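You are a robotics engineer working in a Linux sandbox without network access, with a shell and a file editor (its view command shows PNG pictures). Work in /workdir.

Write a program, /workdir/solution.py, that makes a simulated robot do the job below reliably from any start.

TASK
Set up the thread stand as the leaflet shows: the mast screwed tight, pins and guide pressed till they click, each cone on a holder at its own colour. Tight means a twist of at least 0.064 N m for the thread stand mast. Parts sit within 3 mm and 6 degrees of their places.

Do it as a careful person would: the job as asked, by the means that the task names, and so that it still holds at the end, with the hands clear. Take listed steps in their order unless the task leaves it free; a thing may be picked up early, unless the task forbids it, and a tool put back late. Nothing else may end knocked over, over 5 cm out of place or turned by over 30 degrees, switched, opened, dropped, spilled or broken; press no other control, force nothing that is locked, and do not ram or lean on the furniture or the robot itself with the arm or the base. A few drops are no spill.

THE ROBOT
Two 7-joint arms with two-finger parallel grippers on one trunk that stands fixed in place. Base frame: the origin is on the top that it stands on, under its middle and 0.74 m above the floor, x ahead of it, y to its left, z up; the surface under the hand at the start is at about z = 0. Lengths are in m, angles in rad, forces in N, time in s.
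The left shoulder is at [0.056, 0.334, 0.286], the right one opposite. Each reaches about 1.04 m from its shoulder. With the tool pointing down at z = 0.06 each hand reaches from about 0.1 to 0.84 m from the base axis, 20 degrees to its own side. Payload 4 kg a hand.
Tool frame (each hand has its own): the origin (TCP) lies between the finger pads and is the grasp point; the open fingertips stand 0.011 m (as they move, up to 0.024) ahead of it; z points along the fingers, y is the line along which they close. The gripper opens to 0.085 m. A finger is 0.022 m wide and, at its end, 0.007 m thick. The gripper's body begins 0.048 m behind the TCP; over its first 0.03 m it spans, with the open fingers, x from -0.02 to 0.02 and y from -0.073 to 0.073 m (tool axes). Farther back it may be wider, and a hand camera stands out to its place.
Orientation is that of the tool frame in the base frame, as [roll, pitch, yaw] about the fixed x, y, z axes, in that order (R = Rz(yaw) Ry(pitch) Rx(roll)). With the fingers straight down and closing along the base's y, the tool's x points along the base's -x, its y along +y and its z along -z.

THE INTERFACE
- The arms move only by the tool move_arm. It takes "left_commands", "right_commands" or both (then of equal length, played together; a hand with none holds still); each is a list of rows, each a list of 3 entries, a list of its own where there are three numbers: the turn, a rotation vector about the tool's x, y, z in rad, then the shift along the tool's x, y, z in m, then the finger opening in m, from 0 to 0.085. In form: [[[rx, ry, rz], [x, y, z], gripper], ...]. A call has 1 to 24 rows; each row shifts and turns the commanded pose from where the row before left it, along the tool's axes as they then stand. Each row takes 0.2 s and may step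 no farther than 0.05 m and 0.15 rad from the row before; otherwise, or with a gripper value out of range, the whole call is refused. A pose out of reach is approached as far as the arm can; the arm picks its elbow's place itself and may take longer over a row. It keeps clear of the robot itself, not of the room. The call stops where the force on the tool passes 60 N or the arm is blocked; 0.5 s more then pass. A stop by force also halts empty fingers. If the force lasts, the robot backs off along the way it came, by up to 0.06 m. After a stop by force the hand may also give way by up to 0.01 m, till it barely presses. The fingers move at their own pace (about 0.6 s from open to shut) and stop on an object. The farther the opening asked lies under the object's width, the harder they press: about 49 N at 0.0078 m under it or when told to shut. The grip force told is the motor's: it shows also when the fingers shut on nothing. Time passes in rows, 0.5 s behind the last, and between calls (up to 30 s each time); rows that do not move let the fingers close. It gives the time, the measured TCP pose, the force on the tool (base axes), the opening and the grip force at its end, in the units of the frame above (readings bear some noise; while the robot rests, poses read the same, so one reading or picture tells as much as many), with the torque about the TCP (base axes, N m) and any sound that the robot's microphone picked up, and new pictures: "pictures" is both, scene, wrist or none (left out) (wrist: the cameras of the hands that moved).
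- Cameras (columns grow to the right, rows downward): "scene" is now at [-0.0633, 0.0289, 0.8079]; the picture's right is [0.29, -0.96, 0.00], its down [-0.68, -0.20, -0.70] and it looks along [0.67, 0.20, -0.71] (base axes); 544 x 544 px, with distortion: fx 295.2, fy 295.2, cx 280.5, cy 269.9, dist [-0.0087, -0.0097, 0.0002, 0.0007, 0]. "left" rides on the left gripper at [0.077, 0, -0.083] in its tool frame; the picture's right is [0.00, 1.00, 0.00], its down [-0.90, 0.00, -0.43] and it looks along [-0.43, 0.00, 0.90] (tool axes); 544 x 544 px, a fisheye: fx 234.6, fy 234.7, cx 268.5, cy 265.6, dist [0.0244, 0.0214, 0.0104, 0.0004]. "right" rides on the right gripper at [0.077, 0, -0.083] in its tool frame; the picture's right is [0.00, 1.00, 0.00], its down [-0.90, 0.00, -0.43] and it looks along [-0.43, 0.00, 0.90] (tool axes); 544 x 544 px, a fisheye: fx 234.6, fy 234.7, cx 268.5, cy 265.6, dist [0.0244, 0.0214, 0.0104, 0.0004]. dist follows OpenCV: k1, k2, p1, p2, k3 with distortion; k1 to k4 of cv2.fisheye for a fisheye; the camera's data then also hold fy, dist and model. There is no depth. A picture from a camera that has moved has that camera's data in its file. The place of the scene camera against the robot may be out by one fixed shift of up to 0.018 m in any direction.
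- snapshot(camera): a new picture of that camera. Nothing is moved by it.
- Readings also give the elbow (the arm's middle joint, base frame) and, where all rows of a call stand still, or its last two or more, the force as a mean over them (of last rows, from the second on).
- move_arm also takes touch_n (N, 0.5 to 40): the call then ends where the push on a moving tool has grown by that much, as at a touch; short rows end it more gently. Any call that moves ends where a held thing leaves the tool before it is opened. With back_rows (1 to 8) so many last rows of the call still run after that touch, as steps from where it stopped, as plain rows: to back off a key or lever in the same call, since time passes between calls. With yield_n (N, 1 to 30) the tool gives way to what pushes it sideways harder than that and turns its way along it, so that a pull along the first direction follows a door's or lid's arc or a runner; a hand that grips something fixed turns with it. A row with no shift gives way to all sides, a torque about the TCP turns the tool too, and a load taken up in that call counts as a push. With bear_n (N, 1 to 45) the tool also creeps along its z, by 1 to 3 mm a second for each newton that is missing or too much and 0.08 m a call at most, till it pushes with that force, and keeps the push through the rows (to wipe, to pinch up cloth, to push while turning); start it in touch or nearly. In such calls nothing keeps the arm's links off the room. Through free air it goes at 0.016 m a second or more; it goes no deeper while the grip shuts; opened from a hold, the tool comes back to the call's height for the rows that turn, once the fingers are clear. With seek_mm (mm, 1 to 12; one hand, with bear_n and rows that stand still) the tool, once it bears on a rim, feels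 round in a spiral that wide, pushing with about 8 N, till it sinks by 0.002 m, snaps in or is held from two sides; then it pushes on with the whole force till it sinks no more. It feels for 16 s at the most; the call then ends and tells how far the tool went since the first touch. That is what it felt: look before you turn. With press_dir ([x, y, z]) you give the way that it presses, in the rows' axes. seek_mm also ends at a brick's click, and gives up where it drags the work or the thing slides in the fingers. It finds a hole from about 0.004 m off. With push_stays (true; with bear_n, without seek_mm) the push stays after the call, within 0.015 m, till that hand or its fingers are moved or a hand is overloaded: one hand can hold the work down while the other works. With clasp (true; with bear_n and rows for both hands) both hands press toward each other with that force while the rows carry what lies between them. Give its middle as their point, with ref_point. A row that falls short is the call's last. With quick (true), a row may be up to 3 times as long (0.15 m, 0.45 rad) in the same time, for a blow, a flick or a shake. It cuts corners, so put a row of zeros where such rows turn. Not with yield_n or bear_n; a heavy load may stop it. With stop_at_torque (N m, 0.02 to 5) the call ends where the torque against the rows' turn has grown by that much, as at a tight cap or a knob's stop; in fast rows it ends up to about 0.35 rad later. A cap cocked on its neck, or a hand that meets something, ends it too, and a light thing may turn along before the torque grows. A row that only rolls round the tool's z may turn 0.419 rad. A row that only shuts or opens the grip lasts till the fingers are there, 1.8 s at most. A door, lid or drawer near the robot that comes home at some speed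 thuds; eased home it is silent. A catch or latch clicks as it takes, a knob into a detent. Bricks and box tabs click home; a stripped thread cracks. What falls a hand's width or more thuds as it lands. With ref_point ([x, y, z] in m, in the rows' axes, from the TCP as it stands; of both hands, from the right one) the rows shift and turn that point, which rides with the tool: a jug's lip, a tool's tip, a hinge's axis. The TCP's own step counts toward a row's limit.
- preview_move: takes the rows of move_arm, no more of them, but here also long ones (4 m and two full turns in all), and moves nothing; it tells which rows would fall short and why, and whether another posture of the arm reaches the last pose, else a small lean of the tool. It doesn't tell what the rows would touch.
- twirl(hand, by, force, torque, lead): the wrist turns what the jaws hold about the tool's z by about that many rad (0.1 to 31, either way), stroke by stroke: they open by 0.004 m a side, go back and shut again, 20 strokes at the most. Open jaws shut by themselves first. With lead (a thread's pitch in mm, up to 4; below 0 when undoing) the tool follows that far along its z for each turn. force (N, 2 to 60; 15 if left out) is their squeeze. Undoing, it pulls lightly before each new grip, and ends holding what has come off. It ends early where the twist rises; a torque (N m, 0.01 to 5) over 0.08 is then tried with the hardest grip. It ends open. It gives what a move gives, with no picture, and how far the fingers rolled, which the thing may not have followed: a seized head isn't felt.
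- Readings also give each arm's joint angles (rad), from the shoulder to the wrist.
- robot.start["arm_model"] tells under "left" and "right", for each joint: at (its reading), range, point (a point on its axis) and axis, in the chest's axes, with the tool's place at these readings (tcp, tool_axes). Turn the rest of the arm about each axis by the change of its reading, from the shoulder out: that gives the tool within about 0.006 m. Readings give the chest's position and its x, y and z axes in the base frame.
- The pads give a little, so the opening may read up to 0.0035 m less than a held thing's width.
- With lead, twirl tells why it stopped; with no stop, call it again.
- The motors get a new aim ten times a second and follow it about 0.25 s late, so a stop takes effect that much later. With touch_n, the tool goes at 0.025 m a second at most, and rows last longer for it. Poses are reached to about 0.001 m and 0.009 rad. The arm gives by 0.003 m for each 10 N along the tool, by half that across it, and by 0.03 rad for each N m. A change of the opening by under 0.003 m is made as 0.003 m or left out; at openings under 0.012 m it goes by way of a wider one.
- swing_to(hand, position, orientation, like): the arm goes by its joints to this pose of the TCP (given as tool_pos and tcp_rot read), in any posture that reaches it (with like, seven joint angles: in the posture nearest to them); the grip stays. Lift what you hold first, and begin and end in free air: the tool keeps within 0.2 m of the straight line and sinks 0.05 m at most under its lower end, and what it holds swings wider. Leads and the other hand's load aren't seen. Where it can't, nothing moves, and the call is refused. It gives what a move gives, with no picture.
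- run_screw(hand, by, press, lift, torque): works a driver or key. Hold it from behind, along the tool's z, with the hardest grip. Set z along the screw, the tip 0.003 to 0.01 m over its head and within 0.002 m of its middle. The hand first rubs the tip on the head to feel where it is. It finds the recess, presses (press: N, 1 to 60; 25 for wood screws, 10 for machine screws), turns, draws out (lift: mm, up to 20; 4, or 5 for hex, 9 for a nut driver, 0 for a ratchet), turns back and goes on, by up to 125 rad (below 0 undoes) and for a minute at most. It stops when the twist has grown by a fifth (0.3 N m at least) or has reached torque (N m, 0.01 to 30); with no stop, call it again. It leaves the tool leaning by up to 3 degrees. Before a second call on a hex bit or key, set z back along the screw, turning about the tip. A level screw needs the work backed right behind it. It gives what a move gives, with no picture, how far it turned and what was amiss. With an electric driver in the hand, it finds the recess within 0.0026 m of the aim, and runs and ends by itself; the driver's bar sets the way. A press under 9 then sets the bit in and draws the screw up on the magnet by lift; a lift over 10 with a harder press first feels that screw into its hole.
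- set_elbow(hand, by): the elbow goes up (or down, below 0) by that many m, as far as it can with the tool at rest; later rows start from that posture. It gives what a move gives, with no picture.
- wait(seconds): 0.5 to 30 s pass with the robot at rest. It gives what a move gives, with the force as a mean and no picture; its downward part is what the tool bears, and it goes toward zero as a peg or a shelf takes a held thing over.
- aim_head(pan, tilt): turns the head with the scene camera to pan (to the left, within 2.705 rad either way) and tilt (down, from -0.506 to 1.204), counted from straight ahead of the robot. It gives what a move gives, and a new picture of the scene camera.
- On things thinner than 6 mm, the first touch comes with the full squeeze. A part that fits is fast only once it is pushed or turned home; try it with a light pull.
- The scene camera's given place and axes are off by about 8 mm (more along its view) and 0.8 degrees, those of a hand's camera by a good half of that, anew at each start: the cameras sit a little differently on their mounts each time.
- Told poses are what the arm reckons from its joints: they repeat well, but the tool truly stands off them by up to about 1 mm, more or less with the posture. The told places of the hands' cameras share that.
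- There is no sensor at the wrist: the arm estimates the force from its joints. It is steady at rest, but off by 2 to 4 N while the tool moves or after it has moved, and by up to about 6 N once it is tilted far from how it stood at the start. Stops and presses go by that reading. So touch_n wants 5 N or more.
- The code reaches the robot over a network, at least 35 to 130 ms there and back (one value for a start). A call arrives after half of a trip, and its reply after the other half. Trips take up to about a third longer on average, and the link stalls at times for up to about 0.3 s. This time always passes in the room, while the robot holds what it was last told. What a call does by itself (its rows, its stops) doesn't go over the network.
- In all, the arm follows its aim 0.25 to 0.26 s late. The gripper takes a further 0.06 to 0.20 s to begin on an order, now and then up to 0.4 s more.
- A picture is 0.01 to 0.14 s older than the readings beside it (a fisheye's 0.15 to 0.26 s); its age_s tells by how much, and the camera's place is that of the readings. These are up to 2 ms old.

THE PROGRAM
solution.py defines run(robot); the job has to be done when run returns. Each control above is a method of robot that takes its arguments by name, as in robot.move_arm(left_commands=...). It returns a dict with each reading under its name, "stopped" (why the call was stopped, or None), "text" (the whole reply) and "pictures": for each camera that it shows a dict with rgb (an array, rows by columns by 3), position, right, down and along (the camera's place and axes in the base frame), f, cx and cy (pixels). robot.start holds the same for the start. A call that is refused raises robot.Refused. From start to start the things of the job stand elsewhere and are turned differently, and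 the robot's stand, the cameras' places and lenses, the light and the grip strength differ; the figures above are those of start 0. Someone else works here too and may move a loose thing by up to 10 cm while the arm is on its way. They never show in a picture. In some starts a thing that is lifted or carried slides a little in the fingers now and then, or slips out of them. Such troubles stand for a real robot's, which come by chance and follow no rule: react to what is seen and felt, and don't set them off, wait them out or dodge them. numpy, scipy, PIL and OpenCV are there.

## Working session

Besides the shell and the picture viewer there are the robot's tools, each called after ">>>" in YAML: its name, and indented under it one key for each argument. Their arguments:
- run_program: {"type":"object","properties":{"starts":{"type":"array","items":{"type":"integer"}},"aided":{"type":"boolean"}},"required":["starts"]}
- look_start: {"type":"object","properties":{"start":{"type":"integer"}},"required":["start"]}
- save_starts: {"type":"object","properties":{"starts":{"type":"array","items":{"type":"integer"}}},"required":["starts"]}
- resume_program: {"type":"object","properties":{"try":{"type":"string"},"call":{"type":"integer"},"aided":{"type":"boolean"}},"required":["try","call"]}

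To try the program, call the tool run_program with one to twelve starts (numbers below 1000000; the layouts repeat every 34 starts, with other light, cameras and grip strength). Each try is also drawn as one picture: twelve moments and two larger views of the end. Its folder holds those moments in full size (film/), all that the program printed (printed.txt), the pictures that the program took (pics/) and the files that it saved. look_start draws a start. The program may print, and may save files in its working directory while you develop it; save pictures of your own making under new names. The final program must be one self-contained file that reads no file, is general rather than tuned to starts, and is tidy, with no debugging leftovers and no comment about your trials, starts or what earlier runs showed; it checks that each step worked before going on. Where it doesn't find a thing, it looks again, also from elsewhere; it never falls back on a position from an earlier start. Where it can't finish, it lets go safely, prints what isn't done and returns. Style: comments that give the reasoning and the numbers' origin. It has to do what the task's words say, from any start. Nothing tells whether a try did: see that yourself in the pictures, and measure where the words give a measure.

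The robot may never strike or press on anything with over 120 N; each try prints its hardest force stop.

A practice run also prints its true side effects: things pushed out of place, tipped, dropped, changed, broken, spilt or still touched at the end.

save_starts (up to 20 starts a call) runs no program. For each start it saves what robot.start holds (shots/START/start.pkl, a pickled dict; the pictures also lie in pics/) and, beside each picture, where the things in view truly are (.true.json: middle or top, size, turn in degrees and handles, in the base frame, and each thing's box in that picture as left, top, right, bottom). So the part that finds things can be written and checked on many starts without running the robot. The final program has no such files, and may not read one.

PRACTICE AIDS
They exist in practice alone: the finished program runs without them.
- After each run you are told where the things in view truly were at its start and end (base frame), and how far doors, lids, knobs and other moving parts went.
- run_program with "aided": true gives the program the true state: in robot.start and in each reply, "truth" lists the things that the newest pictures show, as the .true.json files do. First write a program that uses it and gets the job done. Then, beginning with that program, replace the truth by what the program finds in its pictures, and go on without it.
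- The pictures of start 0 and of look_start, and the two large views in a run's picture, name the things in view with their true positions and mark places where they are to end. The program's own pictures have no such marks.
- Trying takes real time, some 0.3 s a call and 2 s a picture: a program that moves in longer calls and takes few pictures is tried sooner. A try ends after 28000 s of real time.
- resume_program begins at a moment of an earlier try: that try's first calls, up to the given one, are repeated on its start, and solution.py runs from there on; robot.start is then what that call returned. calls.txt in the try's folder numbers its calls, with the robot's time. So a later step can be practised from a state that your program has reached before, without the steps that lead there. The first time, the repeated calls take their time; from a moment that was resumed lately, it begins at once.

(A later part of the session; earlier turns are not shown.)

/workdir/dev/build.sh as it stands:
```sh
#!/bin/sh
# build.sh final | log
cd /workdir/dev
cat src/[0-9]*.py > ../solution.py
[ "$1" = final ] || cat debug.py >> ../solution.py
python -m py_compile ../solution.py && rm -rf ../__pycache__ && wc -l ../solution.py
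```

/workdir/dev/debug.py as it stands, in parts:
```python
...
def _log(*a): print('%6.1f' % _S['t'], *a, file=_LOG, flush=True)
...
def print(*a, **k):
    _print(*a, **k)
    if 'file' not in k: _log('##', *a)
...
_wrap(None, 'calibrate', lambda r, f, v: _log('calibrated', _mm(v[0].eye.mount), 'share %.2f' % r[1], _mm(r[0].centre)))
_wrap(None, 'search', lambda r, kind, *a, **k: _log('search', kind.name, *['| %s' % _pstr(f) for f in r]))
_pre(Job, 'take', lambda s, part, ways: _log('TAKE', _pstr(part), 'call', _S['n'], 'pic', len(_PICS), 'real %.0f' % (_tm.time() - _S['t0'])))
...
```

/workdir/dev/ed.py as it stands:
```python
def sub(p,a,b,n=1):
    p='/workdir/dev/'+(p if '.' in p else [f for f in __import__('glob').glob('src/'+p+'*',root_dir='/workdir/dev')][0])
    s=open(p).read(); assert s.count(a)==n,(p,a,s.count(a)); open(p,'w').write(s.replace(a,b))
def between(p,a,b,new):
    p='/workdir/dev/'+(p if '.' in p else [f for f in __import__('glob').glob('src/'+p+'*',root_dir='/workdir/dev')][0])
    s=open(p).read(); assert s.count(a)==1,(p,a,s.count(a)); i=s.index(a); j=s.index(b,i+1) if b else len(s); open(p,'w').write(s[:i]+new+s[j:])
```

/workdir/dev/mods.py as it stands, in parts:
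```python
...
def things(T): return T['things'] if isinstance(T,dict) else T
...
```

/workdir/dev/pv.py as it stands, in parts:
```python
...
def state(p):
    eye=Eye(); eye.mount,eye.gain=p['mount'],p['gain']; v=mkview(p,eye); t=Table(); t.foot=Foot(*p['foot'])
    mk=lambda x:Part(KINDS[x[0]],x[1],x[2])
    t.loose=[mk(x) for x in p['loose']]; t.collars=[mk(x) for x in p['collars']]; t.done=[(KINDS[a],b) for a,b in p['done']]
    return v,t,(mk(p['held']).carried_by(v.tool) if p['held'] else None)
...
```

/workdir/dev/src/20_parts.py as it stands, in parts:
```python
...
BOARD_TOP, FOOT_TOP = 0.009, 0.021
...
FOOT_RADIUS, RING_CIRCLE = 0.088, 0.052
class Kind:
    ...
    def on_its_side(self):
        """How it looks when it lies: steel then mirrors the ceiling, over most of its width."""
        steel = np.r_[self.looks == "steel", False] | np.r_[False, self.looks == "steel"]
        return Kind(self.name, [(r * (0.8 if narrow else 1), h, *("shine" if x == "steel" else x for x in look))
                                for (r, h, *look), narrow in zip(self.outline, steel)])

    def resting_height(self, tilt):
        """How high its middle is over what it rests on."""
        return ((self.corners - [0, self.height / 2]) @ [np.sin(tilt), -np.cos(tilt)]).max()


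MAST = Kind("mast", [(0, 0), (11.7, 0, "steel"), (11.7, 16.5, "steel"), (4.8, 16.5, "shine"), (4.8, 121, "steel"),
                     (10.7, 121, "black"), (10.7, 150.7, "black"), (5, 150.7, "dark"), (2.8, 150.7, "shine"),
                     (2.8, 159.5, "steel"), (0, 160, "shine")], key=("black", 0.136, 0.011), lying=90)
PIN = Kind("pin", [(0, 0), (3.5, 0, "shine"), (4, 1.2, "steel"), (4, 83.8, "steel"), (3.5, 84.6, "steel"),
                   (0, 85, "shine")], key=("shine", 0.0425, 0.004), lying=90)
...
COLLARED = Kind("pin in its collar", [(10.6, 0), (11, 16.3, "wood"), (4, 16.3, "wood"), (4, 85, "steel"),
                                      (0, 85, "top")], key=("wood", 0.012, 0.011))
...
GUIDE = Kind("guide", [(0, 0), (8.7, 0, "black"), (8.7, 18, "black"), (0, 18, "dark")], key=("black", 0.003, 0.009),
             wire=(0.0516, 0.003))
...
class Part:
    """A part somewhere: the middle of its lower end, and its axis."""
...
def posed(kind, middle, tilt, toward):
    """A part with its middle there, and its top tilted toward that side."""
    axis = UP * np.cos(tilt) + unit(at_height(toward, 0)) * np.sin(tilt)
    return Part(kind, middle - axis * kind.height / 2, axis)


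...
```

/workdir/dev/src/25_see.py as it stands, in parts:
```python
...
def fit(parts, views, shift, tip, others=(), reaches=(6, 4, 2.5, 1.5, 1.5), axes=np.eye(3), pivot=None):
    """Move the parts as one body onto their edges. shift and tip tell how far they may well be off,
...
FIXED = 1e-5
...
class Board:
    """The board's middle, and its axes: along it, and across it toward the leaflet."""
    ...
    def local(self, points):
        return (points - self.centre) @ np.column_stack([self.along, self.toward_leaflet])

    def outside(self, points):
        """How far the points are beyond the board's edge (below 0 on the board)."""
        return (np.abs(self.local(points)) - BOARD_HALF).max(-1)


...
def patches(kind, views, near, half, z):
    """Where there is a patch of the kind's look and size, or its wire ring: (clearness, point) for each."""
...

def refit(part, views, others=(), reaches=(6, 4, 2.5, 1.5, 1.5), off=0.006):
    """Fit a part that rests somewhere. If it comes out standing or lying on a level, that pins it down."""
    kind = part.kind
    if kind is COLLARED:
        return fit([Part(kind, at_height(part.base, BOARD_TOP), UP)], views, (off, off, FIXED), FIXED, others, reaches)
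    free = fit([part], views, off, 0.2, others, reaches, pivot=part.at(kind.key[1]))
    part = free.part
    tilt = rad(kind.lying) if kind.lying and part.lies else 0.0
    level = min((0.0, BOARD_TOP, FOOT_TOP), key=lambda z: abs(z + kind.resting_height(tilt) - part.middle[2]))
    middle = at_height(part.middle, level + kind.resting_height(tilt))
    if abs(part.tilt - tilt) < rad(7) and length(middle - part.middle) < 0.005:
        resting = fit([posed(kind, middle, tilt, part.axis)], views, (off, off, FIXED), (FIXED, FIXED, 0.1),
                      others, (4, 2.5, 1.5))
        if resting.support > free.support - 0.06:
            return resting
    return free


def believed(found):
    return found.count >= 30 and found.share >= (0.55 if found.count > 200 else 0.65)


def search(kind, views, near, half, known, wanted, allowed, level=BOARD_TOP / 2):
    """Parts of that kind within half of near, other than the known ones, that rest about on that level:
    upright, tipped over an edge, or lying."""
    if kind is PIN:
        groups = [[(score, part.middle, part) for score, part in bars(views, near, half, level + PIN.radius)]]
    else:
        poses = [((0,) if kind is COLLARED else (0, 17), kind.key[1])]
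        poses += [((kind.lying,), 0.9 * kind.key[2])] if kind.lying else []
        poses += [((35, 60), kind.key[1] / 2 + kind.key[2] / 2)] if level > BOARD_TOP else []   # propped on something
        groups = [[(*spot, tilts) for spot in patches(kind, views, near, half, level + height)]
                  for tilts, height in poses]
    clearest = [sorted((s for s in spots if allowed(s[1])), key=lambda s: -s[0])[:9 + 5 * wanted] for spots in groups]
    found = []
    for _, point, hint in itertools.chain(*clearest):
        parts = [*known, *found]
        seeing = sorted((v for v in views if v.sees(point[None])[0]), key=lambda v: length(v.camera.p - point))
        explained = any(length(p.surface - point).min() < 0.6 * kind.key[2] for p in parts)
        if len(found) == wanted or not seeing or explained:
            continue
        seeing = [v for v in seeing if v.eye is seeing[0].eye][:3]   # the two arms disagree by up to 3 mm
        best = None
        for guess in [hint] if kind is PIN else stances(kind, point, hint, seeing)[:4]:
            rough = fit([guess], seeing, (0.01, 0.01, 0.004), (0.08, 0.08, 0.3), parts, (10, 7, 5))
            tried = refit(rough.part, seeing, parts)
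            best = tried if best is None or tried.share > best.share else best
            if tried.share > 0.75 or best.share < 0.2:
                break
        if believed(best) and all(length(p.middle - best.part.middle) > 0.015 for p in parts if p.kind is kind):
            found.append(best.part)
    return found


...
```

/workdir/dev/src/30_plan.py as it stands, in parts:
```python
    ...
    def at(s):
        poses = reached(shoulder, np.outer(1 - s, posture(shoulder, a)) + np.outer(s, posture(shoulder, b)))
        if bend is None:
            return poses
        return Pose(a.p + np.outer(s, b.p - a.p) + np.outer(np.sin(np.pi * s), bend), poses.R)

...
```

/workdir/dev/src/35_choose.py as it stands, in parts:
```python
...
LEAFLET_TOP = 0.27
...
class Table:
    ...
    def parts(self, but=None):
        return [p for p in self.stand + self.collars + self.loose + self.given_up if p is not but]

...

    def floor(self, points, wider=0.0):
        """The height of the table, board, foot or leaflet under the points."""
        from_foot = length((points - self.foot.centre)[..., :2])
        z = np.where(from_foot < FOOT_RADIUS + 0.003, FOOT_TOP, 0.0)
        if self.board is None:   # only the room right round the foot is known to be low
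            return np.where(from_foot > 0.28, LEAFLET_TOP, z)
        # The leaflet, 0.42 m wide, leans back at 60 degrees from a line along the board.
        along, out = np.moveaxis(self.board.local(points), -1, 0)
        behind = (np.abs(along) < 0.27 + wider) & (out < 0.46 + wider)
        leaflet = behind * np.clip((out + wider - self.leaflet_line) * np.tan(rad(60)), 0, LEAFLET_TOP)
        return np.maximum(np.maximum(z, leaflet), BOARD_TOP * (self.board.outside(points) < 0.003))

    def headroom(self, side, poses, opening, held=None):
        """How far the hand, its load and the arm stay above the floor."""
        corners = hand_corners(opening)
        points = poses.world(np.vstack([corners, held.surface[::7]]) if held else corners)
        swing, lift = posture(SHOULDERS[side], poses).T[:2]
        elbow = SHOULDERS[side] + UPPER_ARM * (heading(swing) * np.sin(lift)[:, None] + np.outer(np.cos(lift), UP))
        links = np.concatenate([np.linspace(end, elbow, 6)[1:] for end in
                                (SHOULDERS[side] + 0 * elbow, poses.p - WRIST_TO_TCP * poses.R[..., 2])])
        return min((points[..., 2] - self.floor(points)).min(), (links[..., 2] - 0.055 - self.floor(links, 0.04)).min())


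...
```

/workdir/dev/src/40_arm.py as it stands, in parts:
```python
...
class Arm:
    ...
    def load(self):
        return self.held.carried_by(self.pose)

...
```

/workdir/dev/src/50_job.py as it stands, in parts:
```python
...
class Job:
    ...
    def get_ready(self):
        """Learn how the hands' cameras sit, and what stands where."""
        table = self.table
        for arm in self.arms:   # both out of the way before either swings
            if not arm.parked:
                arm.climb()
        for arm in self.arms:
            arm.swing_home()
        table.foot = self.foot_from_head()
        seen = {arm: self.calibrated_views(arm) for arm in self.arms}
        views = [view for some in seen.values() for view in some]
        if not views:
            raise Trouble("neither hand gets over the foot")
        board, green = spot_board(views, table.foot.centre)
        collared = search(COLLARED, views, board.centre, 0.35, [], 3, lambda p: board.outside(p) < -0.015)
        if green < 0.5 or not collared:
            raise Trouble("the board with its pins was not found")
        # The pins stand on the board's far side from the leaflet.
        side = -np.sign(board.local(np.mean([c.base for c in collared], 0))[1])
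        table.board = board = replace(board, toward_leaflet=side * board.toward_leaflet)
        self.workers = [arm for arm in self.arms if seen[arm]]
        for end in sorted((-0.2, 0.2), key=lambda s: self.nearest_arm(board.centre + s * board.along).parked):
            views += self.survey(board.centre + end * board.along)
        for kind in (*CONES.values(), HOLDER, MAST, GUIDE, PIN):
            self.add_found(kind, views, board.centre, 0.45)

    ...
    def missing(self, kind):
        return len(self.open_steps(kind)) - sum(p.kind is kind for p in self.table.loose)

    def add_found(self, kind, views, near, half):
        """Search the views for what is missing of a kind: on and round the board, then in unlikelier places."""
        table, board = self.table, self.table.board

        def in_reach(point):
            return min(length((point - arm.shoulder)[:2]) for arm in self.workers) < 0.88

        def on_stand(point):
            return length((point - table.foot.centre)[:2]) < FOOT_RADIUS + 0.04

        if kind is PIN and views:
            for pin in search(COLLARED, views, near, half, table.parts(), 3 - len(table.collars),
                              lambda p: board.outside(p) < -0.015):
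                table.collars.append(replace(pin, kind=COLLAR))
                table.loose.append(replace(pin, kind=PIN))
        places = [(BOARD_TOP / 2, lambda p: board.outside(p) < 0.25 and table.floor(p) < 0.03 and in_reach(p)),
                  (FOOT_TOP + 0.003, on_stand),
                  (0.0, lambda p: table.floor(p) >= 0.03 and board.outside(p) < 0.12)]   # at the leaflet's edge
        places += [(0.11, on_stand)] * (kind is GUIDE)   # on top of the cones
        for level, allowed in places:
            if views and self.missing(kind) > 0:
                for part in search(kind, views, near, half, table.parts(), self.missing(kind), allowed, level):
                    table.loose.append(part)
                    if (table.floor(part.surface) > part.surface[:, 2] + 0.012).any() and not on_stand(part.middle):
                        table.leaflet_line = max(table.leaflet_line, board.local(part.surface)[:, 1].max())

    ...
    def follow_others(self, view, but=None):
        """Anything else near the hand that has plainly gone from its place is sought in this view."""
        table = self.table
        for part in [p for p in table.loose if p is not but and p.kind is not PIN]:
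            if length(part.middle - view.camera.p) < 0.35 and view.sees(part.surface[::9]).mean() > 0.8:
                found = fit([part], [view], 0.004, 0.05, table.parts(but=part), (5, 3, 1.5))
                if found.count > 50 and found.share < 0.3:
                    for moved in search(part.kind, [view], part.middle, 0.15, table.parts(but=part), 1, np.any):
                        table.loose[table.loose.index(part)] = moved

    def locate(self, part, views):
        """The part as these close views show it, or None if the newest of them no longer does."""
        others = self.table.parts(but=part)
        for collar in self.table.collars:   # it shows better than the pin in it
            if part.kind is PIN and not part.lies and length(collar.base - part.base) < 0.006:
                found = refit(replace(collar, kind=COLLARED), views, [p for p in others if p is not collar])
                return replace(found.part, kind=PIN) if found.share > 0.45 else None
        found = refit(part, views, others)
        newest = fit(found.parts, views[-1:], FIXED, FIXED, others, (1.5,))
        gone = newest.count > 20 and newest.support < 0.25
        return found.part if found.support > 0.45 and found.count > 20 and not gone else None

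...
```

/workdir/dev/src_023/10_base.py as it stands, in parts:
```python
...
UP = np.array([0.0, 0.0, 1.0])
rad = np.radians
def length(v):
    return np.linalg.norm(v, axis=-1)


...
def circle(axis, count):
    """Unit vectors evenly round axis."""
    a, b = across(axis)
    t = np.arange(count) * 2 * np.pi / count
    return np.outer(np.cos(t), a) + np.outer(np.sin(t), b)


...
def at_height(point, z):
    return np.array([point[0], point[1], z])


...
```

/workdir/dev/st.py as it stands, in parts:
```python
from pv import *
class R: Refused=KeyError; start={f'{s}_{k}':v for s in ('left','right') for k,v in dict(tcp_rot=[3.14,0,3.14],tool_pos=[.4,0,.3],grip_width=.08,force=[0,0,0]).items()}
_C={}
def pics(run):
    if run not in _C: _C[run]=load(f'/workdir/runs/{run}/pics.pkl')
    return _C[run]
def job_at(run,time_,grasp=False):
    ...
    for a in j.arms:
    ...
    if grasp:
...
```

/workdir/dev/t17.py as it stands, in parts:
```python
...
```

```bash
cd /workdir/dev && cat t16.py; for k in pin mast; do python t16.py $k 022_start32 022_start5 022_start21 022_start9 022_start11 022_start12 022_start25 022_start14 2>&1 | cut -c1-200 | tail -12; done
```

```text
from st import *
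import mods
# all consecutive view pairs in which a lying part of the kind is in truth: what does search make of it
kind=KINDS[sys.argv[1]]; key={'pin':'spool pin','holder':'cone holder'}.get(kind.name,kind.name.replace(' ',' thread '))
log=[]; b0=mods.believed; mods.believed=lambda f:(log.append(f),b0(f))[1]
for run in sys.argv[2:]:
    P=pics(run)
    for i in range(len(P)-1):
        if 'foot' not in P[i] or P[i]['hand']!=P[i+1]['hand'] or P[i]['held'] or P[i+1]['held'] or P[i]['opening']<.08 or P[i+1]['opening']<.08 or length(P[i]['tool'][0]-P[i+1]['tool'][0])>.01: continue
        tr=[x for x in things(P[i]['truth']) if x['name'].endswith(key) and x['tilt']>40]
        if not tr: continue
        c=np.array(tr[0]['centre']); d=length((c-P[i]['tool'][0])[:2])
        if d>.25: continue
        v,t,_=state(P[i]); v2=state(P[i+1])[0]; v2.eye=v.eye; log.clear(); t0=time.time()
        F=search(kind,[v,v2],c,.3,[p for p in t.parts() if p.kind is not kind or length(p.middle-c)>.05],1,lambda p:True)
        print(run,i,'d %.2f tilt %d'%(d,tr[0]['tilt']),'FOUND' if F else 'no','%.0fs'%(time.time()-t0),*['| %.0fmm %.2f/%.2f/%d'%(1000*length(f.part.middle-c),f.share,f.support,f.count) for f in sorted(log,key=lambda f:-f.support)[:3]])
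022_start32 23 d 0.05 tilt 90 FOUND 0s | 4mm 0.91/0.92/130
022_start32 27 d 0.01 tilt 90 FOUND 0s | 3mm 0.79/0.79/131
022_start32 31 d 0.01 tilt 90 FOUND 0s | 3mm 0.72/0.74/130
022_start32 35 d 0.01 tilt 90 FOUND 0s | 3mm 0.76/0.76/131
022_start5 29 d 0.14 tilt 90 FOUND 0s | 2mm 0.82/0.83/120
022_start5 41 d 0.13 tilt 180 no 0s | 107mm 0.38/0.64/13 | 143mm 0.00/0.00/0
022_start5 58 d 0.20 tilt 179 no 1s | 288mm 0.58/0.76/112 | 263mm 0.50/0.74/117 | 154mm 0.47/0.69/45
022_start5 71 d 0.22 tilt 179 no 0s | 270mm 0.44/0.89/63 | 352mm 0.51/0.65/49 | 338mm 0.37/0.55/51
022_start21 17 d 0.10 tilt 95 FOUND 1s | 3mm 0.86/0.88/259 | 349mm 0.06/0.53/33 | 333mm 0.14/0.45/70
022_start9 17 d 0.10 tilt 96 FOUND 2s | 2mm 0.73/0.74/267 | 350mm 0.00/0.32/25 | 345mm 0.13/0.31/89
022_start9 19 d 0.13 tilt 96 FOUND 1s | 2mm 0.77/0.79/257 | 324mm 0.19/0.48/26 | 391mm 0.20/0.38/66
022_start9 21 d 0.20 tilt 96 FOUND 1s | 2mm 0.81/0.85/207 | 317mm 0.13/0.42/55 | 275mm 0.08/0.38/25
022_start9 23 d 0.07 tilt 96 FOUND 2s | 2mm 0.76/0.78/274 | 344mm 0.15/0.36/80 | 71mm 0.08/0.35/228
022_start9 27 d 0.08 tilt 95 FOUND 2s | 2mm 0.73/0.76/283 | 181mm 0.48/0.48/29 | 286mm 0.31/0.42/36
022_start9 29 d 0.11 tilt 95 FOUND 2s | 4mm 0.69/0.70/287 | 268mm 0.38/0.48/16 | 375mm 0.14/0.42/72
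022_start9 31 d 0.12 tilt 95 FOUND 2s | 2mm 0.76/0.78/250 | 70mm 0.05/0.44/164 | 315mm 0.36/0.39/28
022_start9 33 d 0.21 tilt 95 FOUND 1s | 2mm 0.82/0.88/205 | 319mm 0.22/0.37/65 | 313mm 0.03/0.36/30
022_start9 35 d 0.22 tilt 95 FOUND 2s | 3mm 0.62/0.68/229 | 282mm 0.18/0.38/67 | 200mm 0.08/0.32/299
022_start9 43 d 0.01 tilt 95 FOUND 2s | 2mm 0.74/0.76/289 | 397mm 0.11/0.48/36 | 304mm 0.15/0.34/87
022_start9 45 d 0.08 tilt 95 FOUND 2s | 2mm 0.70/0.71/271 | 381mm 0.15/0.38/52 | 345mm 0.18/0.38/87
```

```bash
cd /workdir/dev && python - <<'E'
from ed import *
sub('20','''        """How it looks when it lies: steel then mirrors the ceiling, over most of its width."""''','''        """How it looks when it lies: steel mirrors the ceiling where it faces up within 45 degrees, 0.7 of its width."""''')
sub('20','(r * (0.8 if narrow else 1), h,','(r * (0.7 if narrow else 1), h,')
between('25','def refit(','def believed','''def refit(table, part, views, others):
    """Fit a part that rests somewhere. Its distance shows only poorly, so if it comes out about standing or
    lying on what is under it, or even lower than that, it is pinned down to there."""
    kind, flat = part.kind, (0.006, 0.006, FIXED)
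    if kind is COLLARED:
        return fit([Part(kind, at_height(part.base, BOARD_TOP), UP)], views, flat, FIXED, others)
    free = fit([part], views, 0.006, 0.2, others, pivot=part.at(kind.key[1]))
    part = free.part
    tilt = rad(kind.lying) if kind.lying and part.lies else 0.0
    levels = table.level(part.middle + 0.012 * circle(UP, 8))   # the board's edge is known to a centimetre
    heights = levels + kind.resting_height(tilt)
    middle = at_height(part.middle, heights[np.abs(heights - part.middle[2]).argmin()])
    sunk = part.middle[2] < levels.min() + min(map(kind.resting_height, (tilt, part.tilt))) - 0.002
    if sunk or abs(part.tilt - tilt) < rad(7) and length(middle - part.middle) < 0.005:
        resting = fit([posed(kind, middle, tilt, part.axis)], views, flat, (FIXED, FIXED, 0.1), others, (4, 2.5, 1.5))
        if sunk or resting.support > free.support - 0.06:
            return resting
    return free


''')
sub('25','''def search(kind, views, near, half, known, wanted, allowed, level=BOARD_TOP / 2):
    """Parts of that kind within half of near, other than the known ones, that rest about on that level:
    upright, tipped over an edge, or lying."""''','''def search(table, kind, views, near, half, wanted, allowed, level=BOARD_TOP / 2, but=None):
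    """Parts of that kind within half of near, other than those the table knows, that rest about on that
    level: upright, tipped over an edge, or lying."""''')
sub('25','parts = [*known, *found]','parts = [*table.parts(but), *found]')
sub('25','tried = refit(rough.part, seeing, parts)','tried = refit(table, rough.part, seeing, parts)')
between('35','    def floor(self, points','    def headroom','''    def level(self, points):
        """The height of the table, board or foot under the points."""
        z = BOARD_TOP * (self.board.outside(points) < 0.003) if self.board else 0.0
        return np.where(length((points - self.foot.centre)[..., :2]) < FOOT_RADIUS + 0.003, FOOT_TOP, z)

    def floor(self, points, wider=0.0):
        """The same, or the height of the leaflet."""
        if self.board is None:   # only the room right round the foot is known to be low
            return np.where(length((points - self.foot.centre)[..., :2]) > 0.28, LEAFLET_TOP, self.level(points))
        # The leaflet, 0.42 m wide, leans back at 60 degrees from a line along the board.
        along, out = np.moveaxis(self.board.local(points), -1, 0)
        behind = (np.abs(along) < 0.27 + wider) & (out < 0.46 + wider)
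        leaflet = behind * np.clip((out + wider - self.leaflet_line) * np.tan(rad(60)), 0, LEAFLET_TOP)
        return np.maximum(self.level(points), leaflet)

''')
sub('50','search(COLLARED, views, board.centre, 0.35, [], 3, lambda','search(table, COLLARED, views, board.centre, 0.35, 3, lambda')
sub('50','''search(COLLARED, views, near, half, table.parts(), 3 - len(table.collars),
''','''search(table, COLLARED, views, near, half, 3 - len(table.collars),
''')
sub('50','search(kind, views, near, half, table.parts(), self.missing(kind), allowed, level)','search(table, kind, views, near, half, self.missing(kind), allowed, level)')
sub('50','search(part.kind, [view], part.middle, 0.15, table.parts(but=part), 1, np.any)','search(table, part.kind, [view], part.middle, 0.15, 1, np.any, but=part)')
sub('50','found = refit(replace(collar, kind=COLLARED), views, [p for p in others if p is not collar])','found = refit(table, replace(collar, kind=COLLARED), views, [p for p in others if p is not collar])')
sub('50','''        others = self.table.parts(but=part)
        for collar in self.table.collars:   # it shows''','''        table = self.table
        others = table.parts(but=part)
        for collar in table.collars:   # it shows''')
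sub('50','found = refit(part, views, others)','found = refit(table, part, views, others)')
E
grep -n "searched\|given_up" src/[0-9]*.py; sed -n '/def add_found/,/def note_drop/p' src/50_job.py
```

```text
src/35_choose.py:20:        self.given_up = []  # what was taken for a part, but can't be reached
src/35_choose.py:31:        return [p for p in self.stand + self.collars + self.loose + self.given_up if p is not but]
src/50_job.py:31:        self.searched = False   # a whole round of looking has just failed
src/50_job.py:190:        askew = self.random.uniform(-0.04, 0.04, 3) * self.searched   # a second round must see things otherwise
src/50_job.py:191:        self.searched = True
src/50_job.py:203:                self.searched = False
src/50_job.py:538:        table.given_up.append(part)
    def add_found(self, kind, views, near, half):
        """Search the views for what is missing of a kind: on and round the board, then in unlikelier places."""
        table, board = self.table, self.table.board

        def in_reach(point):
            return min(length((point - arm.shoulder)[:2]) for arm in self.workers) < 0.88

        def on_stand(point):
            return length((point - table.foot.centre)[:2]) < FOOT_RADIUS + 0.04

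        if kind is PIN and views:
            for pin in search(table, COLLARED, views, near, half, 3 - len(table.collars),
                              lambda p: board.outside(p) < -0.015):
                table.collars.append(replace(pin, kind=COLLAR))
                table.loose.append(replace(pin, kind=PIN))
        places = [(BOARD_TOP / 2, lambda p: board.outside(p) < 0.25 and table.floor(p) < 0.03 and in_reach(p)),
                  (FOOT_TOP + 0.003, on_stand),
                  (0.0, lambda p: table.floor(p) >= 0.03 and board.outside(p) < 0.12)]   # at the leaflet's edge
        places += [(0.11, on_stand)] * (kind is GUIDE)   # on top of the cones
        for level, allowed in places:
            if views and self.missing(kind) > 0:
                for part in search(table, kind, views, near, half, self.missing(kind), allowed, level):
                    table.loose.append(part)
                    if (table.floor(part.surface) > part.surface[:, 2] + 0.012).any() and not on_stand(part.middle):
                        table.leaflet_line = max(table.leaflet_line, board.local(part.surface)[:, 1].max())

    def find(self, kind):
        """Look round, from where it was last, till all parts of the kind are accounted for."""
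        board = self.table.board
        points = [board.centre + a * board.along + b * board.toward_leaflet
                  for a, b in ((0, -0.03), (0.18, 0), (-0.18, 0), (0.36, 0), (-0.36, 0), (0.12, -0.2), (-0.12, -0.2))]
        if self.hint is not None:
            points = [self.hint, *sorted(points, key=lambda p: length(p - self.hint))]
        askew = self.random.uniform(-0.04, 0.04, 3) * self.searched   # a second round must see things otherwise
        self.searched = True
        for point in points:
            views = self.survey(point + askew, 0.23 + askew[2], 20 * askew[0])
            for view in views:
                self.follow_foot(view)
                self.follow_others(view)
            if views and kind in (HOLDER, *CONES.values()):   # one that fell may have fallen onto its seat
                for step in self.open_steps(kind):
                    if self.missing(kind) and self.is_seated(step, views, 0.7):
                        self.table.done.append(step)
            self.add_found(kind, views, point, 0.3)
            if self.missing(kind) <= 0:
                self.searched = False
                return
        raise Trouble(f"a {kind.name} was not found")

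    def note_drop(self, part):
```

```bash
cd /workdir/dev && python - <<'E'
from ed import *
sub('50','''        self.searched = False   # a whole round of looking has just failed
''','''        self.vain_rounds = 0   # whole rounds of looking that have just failed
''')
sub('50','''        def in_reach(point):
            return min(length((point - arm.shoulder)[:2]) for arm in self.workers) < 0.88

''','''        def in_the_open(point):
            spokes = [p.base for p in table.loose if p.kind is GUIDE and kind is PIN and not self.vain_rounds]
            return (board.outside(point) < 0.25 and table.floor(point) < 0.03
                    and any(length((point - arm.shoulder)[:2]) < 0.88 for arm in self.workers)
                    and all(length(point - hub) > 0.05 for hub in spokes))   # from afar they look like pins

''')
sub('50','''(BOARD_TOP / 2, lambda p: board.outside(p) < 0.25 and table.floor(p) < 0.03 and in_reach(p)),
                  (FOOT_TOP + 0.003, on_stand),''','''(BOARD_TOP / 2, in_the_open), (FOOT_TOP + 0.003, on_stand),''')
sub('50','''        askew = self.random.uniform(-0.04, 0.04, 3) * self.searched   # a second round must see things otherwise
        self.searched = True
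''','''        askew = self.random.uniform(-0.04, 0.04, 3) * (self.vain_rounds > 0)   # a new round must see things otherwise
''')
sub('50','''                self.searched = False
                return
''','''                self.vain_rounds = 0
                return
        self.vain_rounds += 1
        self.table.given_up.clear()   # one of them may be the real thing, badly measured
''')
s=open('debug.py').read()
s=s.replace("lambda r, kind, *a, **k: _log('search', kind.name","lambda r, table, kind, *a, **k: _log('search', kind.name")
open('debug.py','w').write(s)
s=open('t16.py').read()
s=s.replace("F=search(kind,[v,v2],c,.3,[p for p in t.parts() if p.kind is not kind or length(p.middle-c)>.05],1,lambda p:True)","t.board=Board(*P[i]['board']); t.loose=[p for p in t.loose if p.kind is not kind or length(p.middle-c)>.05]; F=search(t,kind,[v,v2],c,.3,1,lambda p:True)")
s=s.replace("if 'foot' not in P[i] or","if not P[i].get('board') or")
open('t16.py','w').write(s)
E
cat > t20.py <<'E'
from st import *
P=pics('024_start105'); v0,t0,_=state(P[28]); v,t,_=state(P[29]); v0.eye=v.eye; t.board=Board(*P[29]['board'])
pin=[p for p in t0.loose if p.kind is PIN and p.lies][0]; t.loose=[p for p in t.loose if not(p.kind is PIN and p.lies)]; oth=t.parts()
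for vs in ([v0],[v0,v]):
    f=refit(t,pin,vs,oth); pin=f.part; print(f.part.middle,f.part.axis,'%.2f %.2f %d'%(f.share,f.support,f.count))
for i in (26,36,52,68):
    a,b=state(P[i])[0],state(P[i+1])[0]; print(i,[ (p.middle,round(np.degrees(p.tilt))) for p in search(t,PIN,[a,b],pin.middle,.3,3,lambda p:True)])
E
python t20.py; grep -c "'board'" debug.py; python - <<'E'
import pickle
print('board' in pickle.load(open('/workdir/runs/022_start9/pics.pkl','rb'))[20])
E
```

```text
[ 0.627  -0.0083  0.013 ] [-0.4237  0.9058  0.    ] 0.91 0.91 80
[ 0.6263 -0.006   0.013 ] [-0.4227  0.9063 -0.    ] 0.79 0.80 176
26 [(array([ 0.6282, -0.006 ,  0.013 ]), 90)]
36 [(array([ 0.6278, -0.0085,  0.013 ]), 90)]
52 [(array([ 0.628 , -0.0092,  0.013 ]), 90)]
68 [(array([ 0.6276, -0.0096,  0.013 ]), 90), (array([ 0.7017, -0.1595,  0.013 ]), 90)]
0
False
```

```bash
cd /workdir/dev && sed -i "s/if not P\[i\].get('board') or/if 'foot' not in P[i] or/; s/t.board=Board(\*P\[i\]\['board'\])/t.board=job_at(run,P[i]['t'])[0].table.board/" t16.py && (python t16.py mast 022_start21 022_start9 | cut -c1-100; python t16.py pin 022_start32 | cut -c1-100; python t17.py 021_start15 021_start10 023_start19 022_start12 022_start14| cut -c1-200) 2>&1; ./build.sh log; awk 'length>120 {print FILENAME":"FNR": "$0}' src/[0-9]*.py
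```

```text
022_start21 17 d 0.10 tilt 95 no 3s | 169mm 0.59/0.76/17 | 460mm 0.32/0.65/71 | 426mm 0.31/0.64/74
022_start9 17 d 0.10 tilt 96 FOUND 1s | 2mm 0.78/0.79/261 | 350mm 0.00/0.32/25 | 345mm 0.13/0.31/89
022_start9 19 d 0.13 tilt 96 FOUND 1s | 2mm 0.79/0.82/255 | 324mm 0.19/0.48/26 | 308mm 0.17/0.37/116
022_start9 21 d 0.20 tilt 96 FOUND 1s | 2mm 0.79/0.83/204 | 317mm 0.13/0.42/55 | 275mm 0.08/0.38/25
022_start9 23 d 0.07 tilt 96 FOUND 2s | 3mm 0.85/0.86/270 | 344mm 0.15/0.36/80 | 71mm 0.08/0.35/228
022_start9 27 d 0.08 tilt 95 FOUND 1s | 2mm 0.78/0.80/280 | 286mm 0.31/0.42/36 | 188mm 0.55/0.41/22
022_start9 29 d 0.11 tilt 95 FOUND 1s | 271mm 0.00/1.00/0 | 2mm 0.78/0.78/265 | 268mm 0.38/0.48/16
022_start9 31 d 0.12 tilt 95 FOUND 1s | 2mm 0.79/0.82/246 | 70mm 0.05/0.44/164 | 315mm 0.36/0.39/28
022_start9 33 d 0.21 tilt 95 FOUND 1s | 2mm 0.82/0.86/197 | 319mm 0.18/0.39/65 | 313mm 0.03/0.36/30
022_start9 35 d 0.22 tilt 95 FOUND 2s | 3mm 0.72/0.78/229 | 281mm 0.16/0.35/61 | 200mm 0.08/0.32/299
022_start9 43 d 0.01 tilt 95 FOUND 1s | 3mm 0.85/0.86/286 | 397mm 0.11/0.48/36 | 319mm 0.15/0.36/39
022_start9 45 d 0.08 tilt 95 FOUND 1s | 3mm 0.83/0.84/271 | 380mm 0.15/0.40/52 | 345mm 0.18/0.38/87
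022_start32 23 d 0.05 tilt 90 FOUND 0s | 5mm 0.96/0.97/131
022_start32 27 d 0.01 tilt 90 FOUND 0s | 3mm 0.99/0.99/131
022_start32 31 d 0.01 tilt 90 FOUND 0s | 4mm 0.94/0.95/130
022_start32 35 d 0.01 tilt 90 FOUND 0s | 4mm 0.99/0.99/131
021_start15 11 3s line 0.175 ['0.4', '1.5', '1.8', '1.6', '0.3', '1.6', '0.5', '0.4', '0.6', '0.5', '0.6']
021_start10 11 3s line 0.175 ['0.7', '1.6', '0.7', '2.3', '1.0', '0.7', '1.6', '1.7', '1.6', '1.6', '1.7']
023_start19 11 3s line 0.175 ['0.6', '0.8', '1.1', '1.9', '1.9', '0.9', '0.6', '0.6', '0.7', '1.3', '2.0']
022_start12 11 3s line 0.175 ['1.5', '1.3', '2.0', '1.3', '1.1', '1.9', '1.9', '1.9', '2.1', '1.6', '2.0']
022_start14 11 3s line 0.175 ['1.2', '0.0', '0.6', '1.0', '1.3', '0.7', '0.6', '1.1', '1.3', '0.7', '0.9']
2027 ../solution.py
src/20_parts.py:35:         """How it looks when it lies: steel mirrors the ceiling where it faces up within 45 degrees, 0.7 of its width."""
```

```bash
cd /workdir/dev && cat > t22.py <<'E'
from st import *
import mods
run,i='022_start21',17; P=pics(run); v,t,_=state(P[i]); v2=state(P[i+1])[0]; v2.eye=v.eye; t.board=job_at(run,P[i]['t'])[0].table.board
tr=[x for x in things(P[i]['truth']) if 'mast' in x['name']][0]; c=np.array(tr['centre']); print(tr, t.board.outside(c))
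f0=mods.fit
def ff(parts,*a,**k):
    r=f0(parts,*a,**k)
    if length(parts[0].middle-c)<.1: print('  ',parts[0].middle,parts[0].axis,'->',r.part.middle,r.part.axis,'%.2f/%.2f/%d'%(r.share,r.support,r.count))
    return r
mods.fit=ff
print([(round(s,2),p) for s,p in patches(MAST,[v,v2],c,.3,BOARD_TOP/2+.0099) if length(p-c)<.1])
print(search(t,MAST,[v,v2],c,.3,1,lambda p:True))
E
python t22.py 2>&1 | cut -c1-260 | head -40
```

```text
{'name': 'thread stand mast', 'centre': [0.725, -0.032, 0.015], 'size': [0.024, 0.024, 0.16], 'yaw': -15.0, 'tilt': 95, 'foot_top_z': [-0.006, 0.037]} -0.015093362388451909
[(np.float32(0.31), array([ 0.713 , -0.072 ,  0.0144])), (np.float32(0.19), array([ 0.693 , -0.036 ,  0.0144])), (np.float32(0.45), array([0.753 , 0.012 , 0.0144]))]
   [ 0.721  -0.008   0.0845] [0. 0. 1.] -> [ 0.7217 -0.0122  0.0846] [-0.0408  0.104   0.9937] 0.13/0.20/151
   [ 0.7217 -0.0122  0.0846] [-0.0408  0.104   0.9937] -> [ 0.7219 -0.0127  0.0845] [-0.0473  0.1131  0.9925] 0.16/0.31/152
   [ 0.7275 -0.0356  0.0144] [ 0.5264  0.8502 -0.    ] -> [ 0.7259 -0.0324  0.0176] [ 0.5556  0.8229 -0.1185] 0.88/0.88/257
   [ 0.7259 -0.0324  0.0176] [ 0.5556  0.8229 -0.1185] -> [ 0.7257 -0.0326  0.0181] [ 0.554   0.822  -0.1321] 0.89/0.93/257
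   [ 0.7257 -0.0326  0.0207] [0.5589 0.8292 0.    ] -> [ 0.726  -0.0314  0.0207] [ 0.5537  0.8327 -0.    ] 0.49/0.59/258
[]
```

```bash
cd /workdir/dev && python - <<'E'
from ed import *
sub('25','''    levels = table.level(part.middle + 0.012 * circle(UP, 8))   # the board's edge is known to a centimetre
''','''    # What is under its ends and its middle; the board's edge is known to a centimetre.
    levels = table.level(part.at(np.linspace(0, kind.height, 3))[:, None] + 0.012 * circle(UP, 8)).ravel()
''')
sub('20','''        """How it looks when it lies: steel mirrors the ceiling where it faces up within 45 degrees, 0.7 of its width."""''','''        """How it looks when it lies: steel mirrors the ceiling within 45 degrees of its top, 0.7 of its width."""''')
E
python t16.py mast 022_start21 | cut -c1-100; python t20.py; ./build.sh log
```

```text
022_start21 17 d 0.10 tilt 95 FOUND 1s | 3mm 0.89/0.93/257 | 351mm 0.14/0.51/35 | 333mm 0.14/0.45/70
[ 0.627  -0.0083  0.013 ] [-0.4237  0.9058  0.    ] 0.91 0.91 80
[ 0.6263 -0.006   0.013 ] [-0.4227  0.9063 -0.    ] 0.79 0.80 176
26 [(array([ 0.6282, -0.006 ,  0.013 ]), 90)]
36 [(array([ 0.6278, -0.0085,  0.013 ]), 90)]
52 [(array([ 0.628 , -0.0092,  0.013 ]), 90)]
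68 [(array([ 0.6276, -0.0096,  0.013 ]), 90), (array([ 0.7017, -0.1595,  0.013 ]), 90)]
2028 ../solution.py
```

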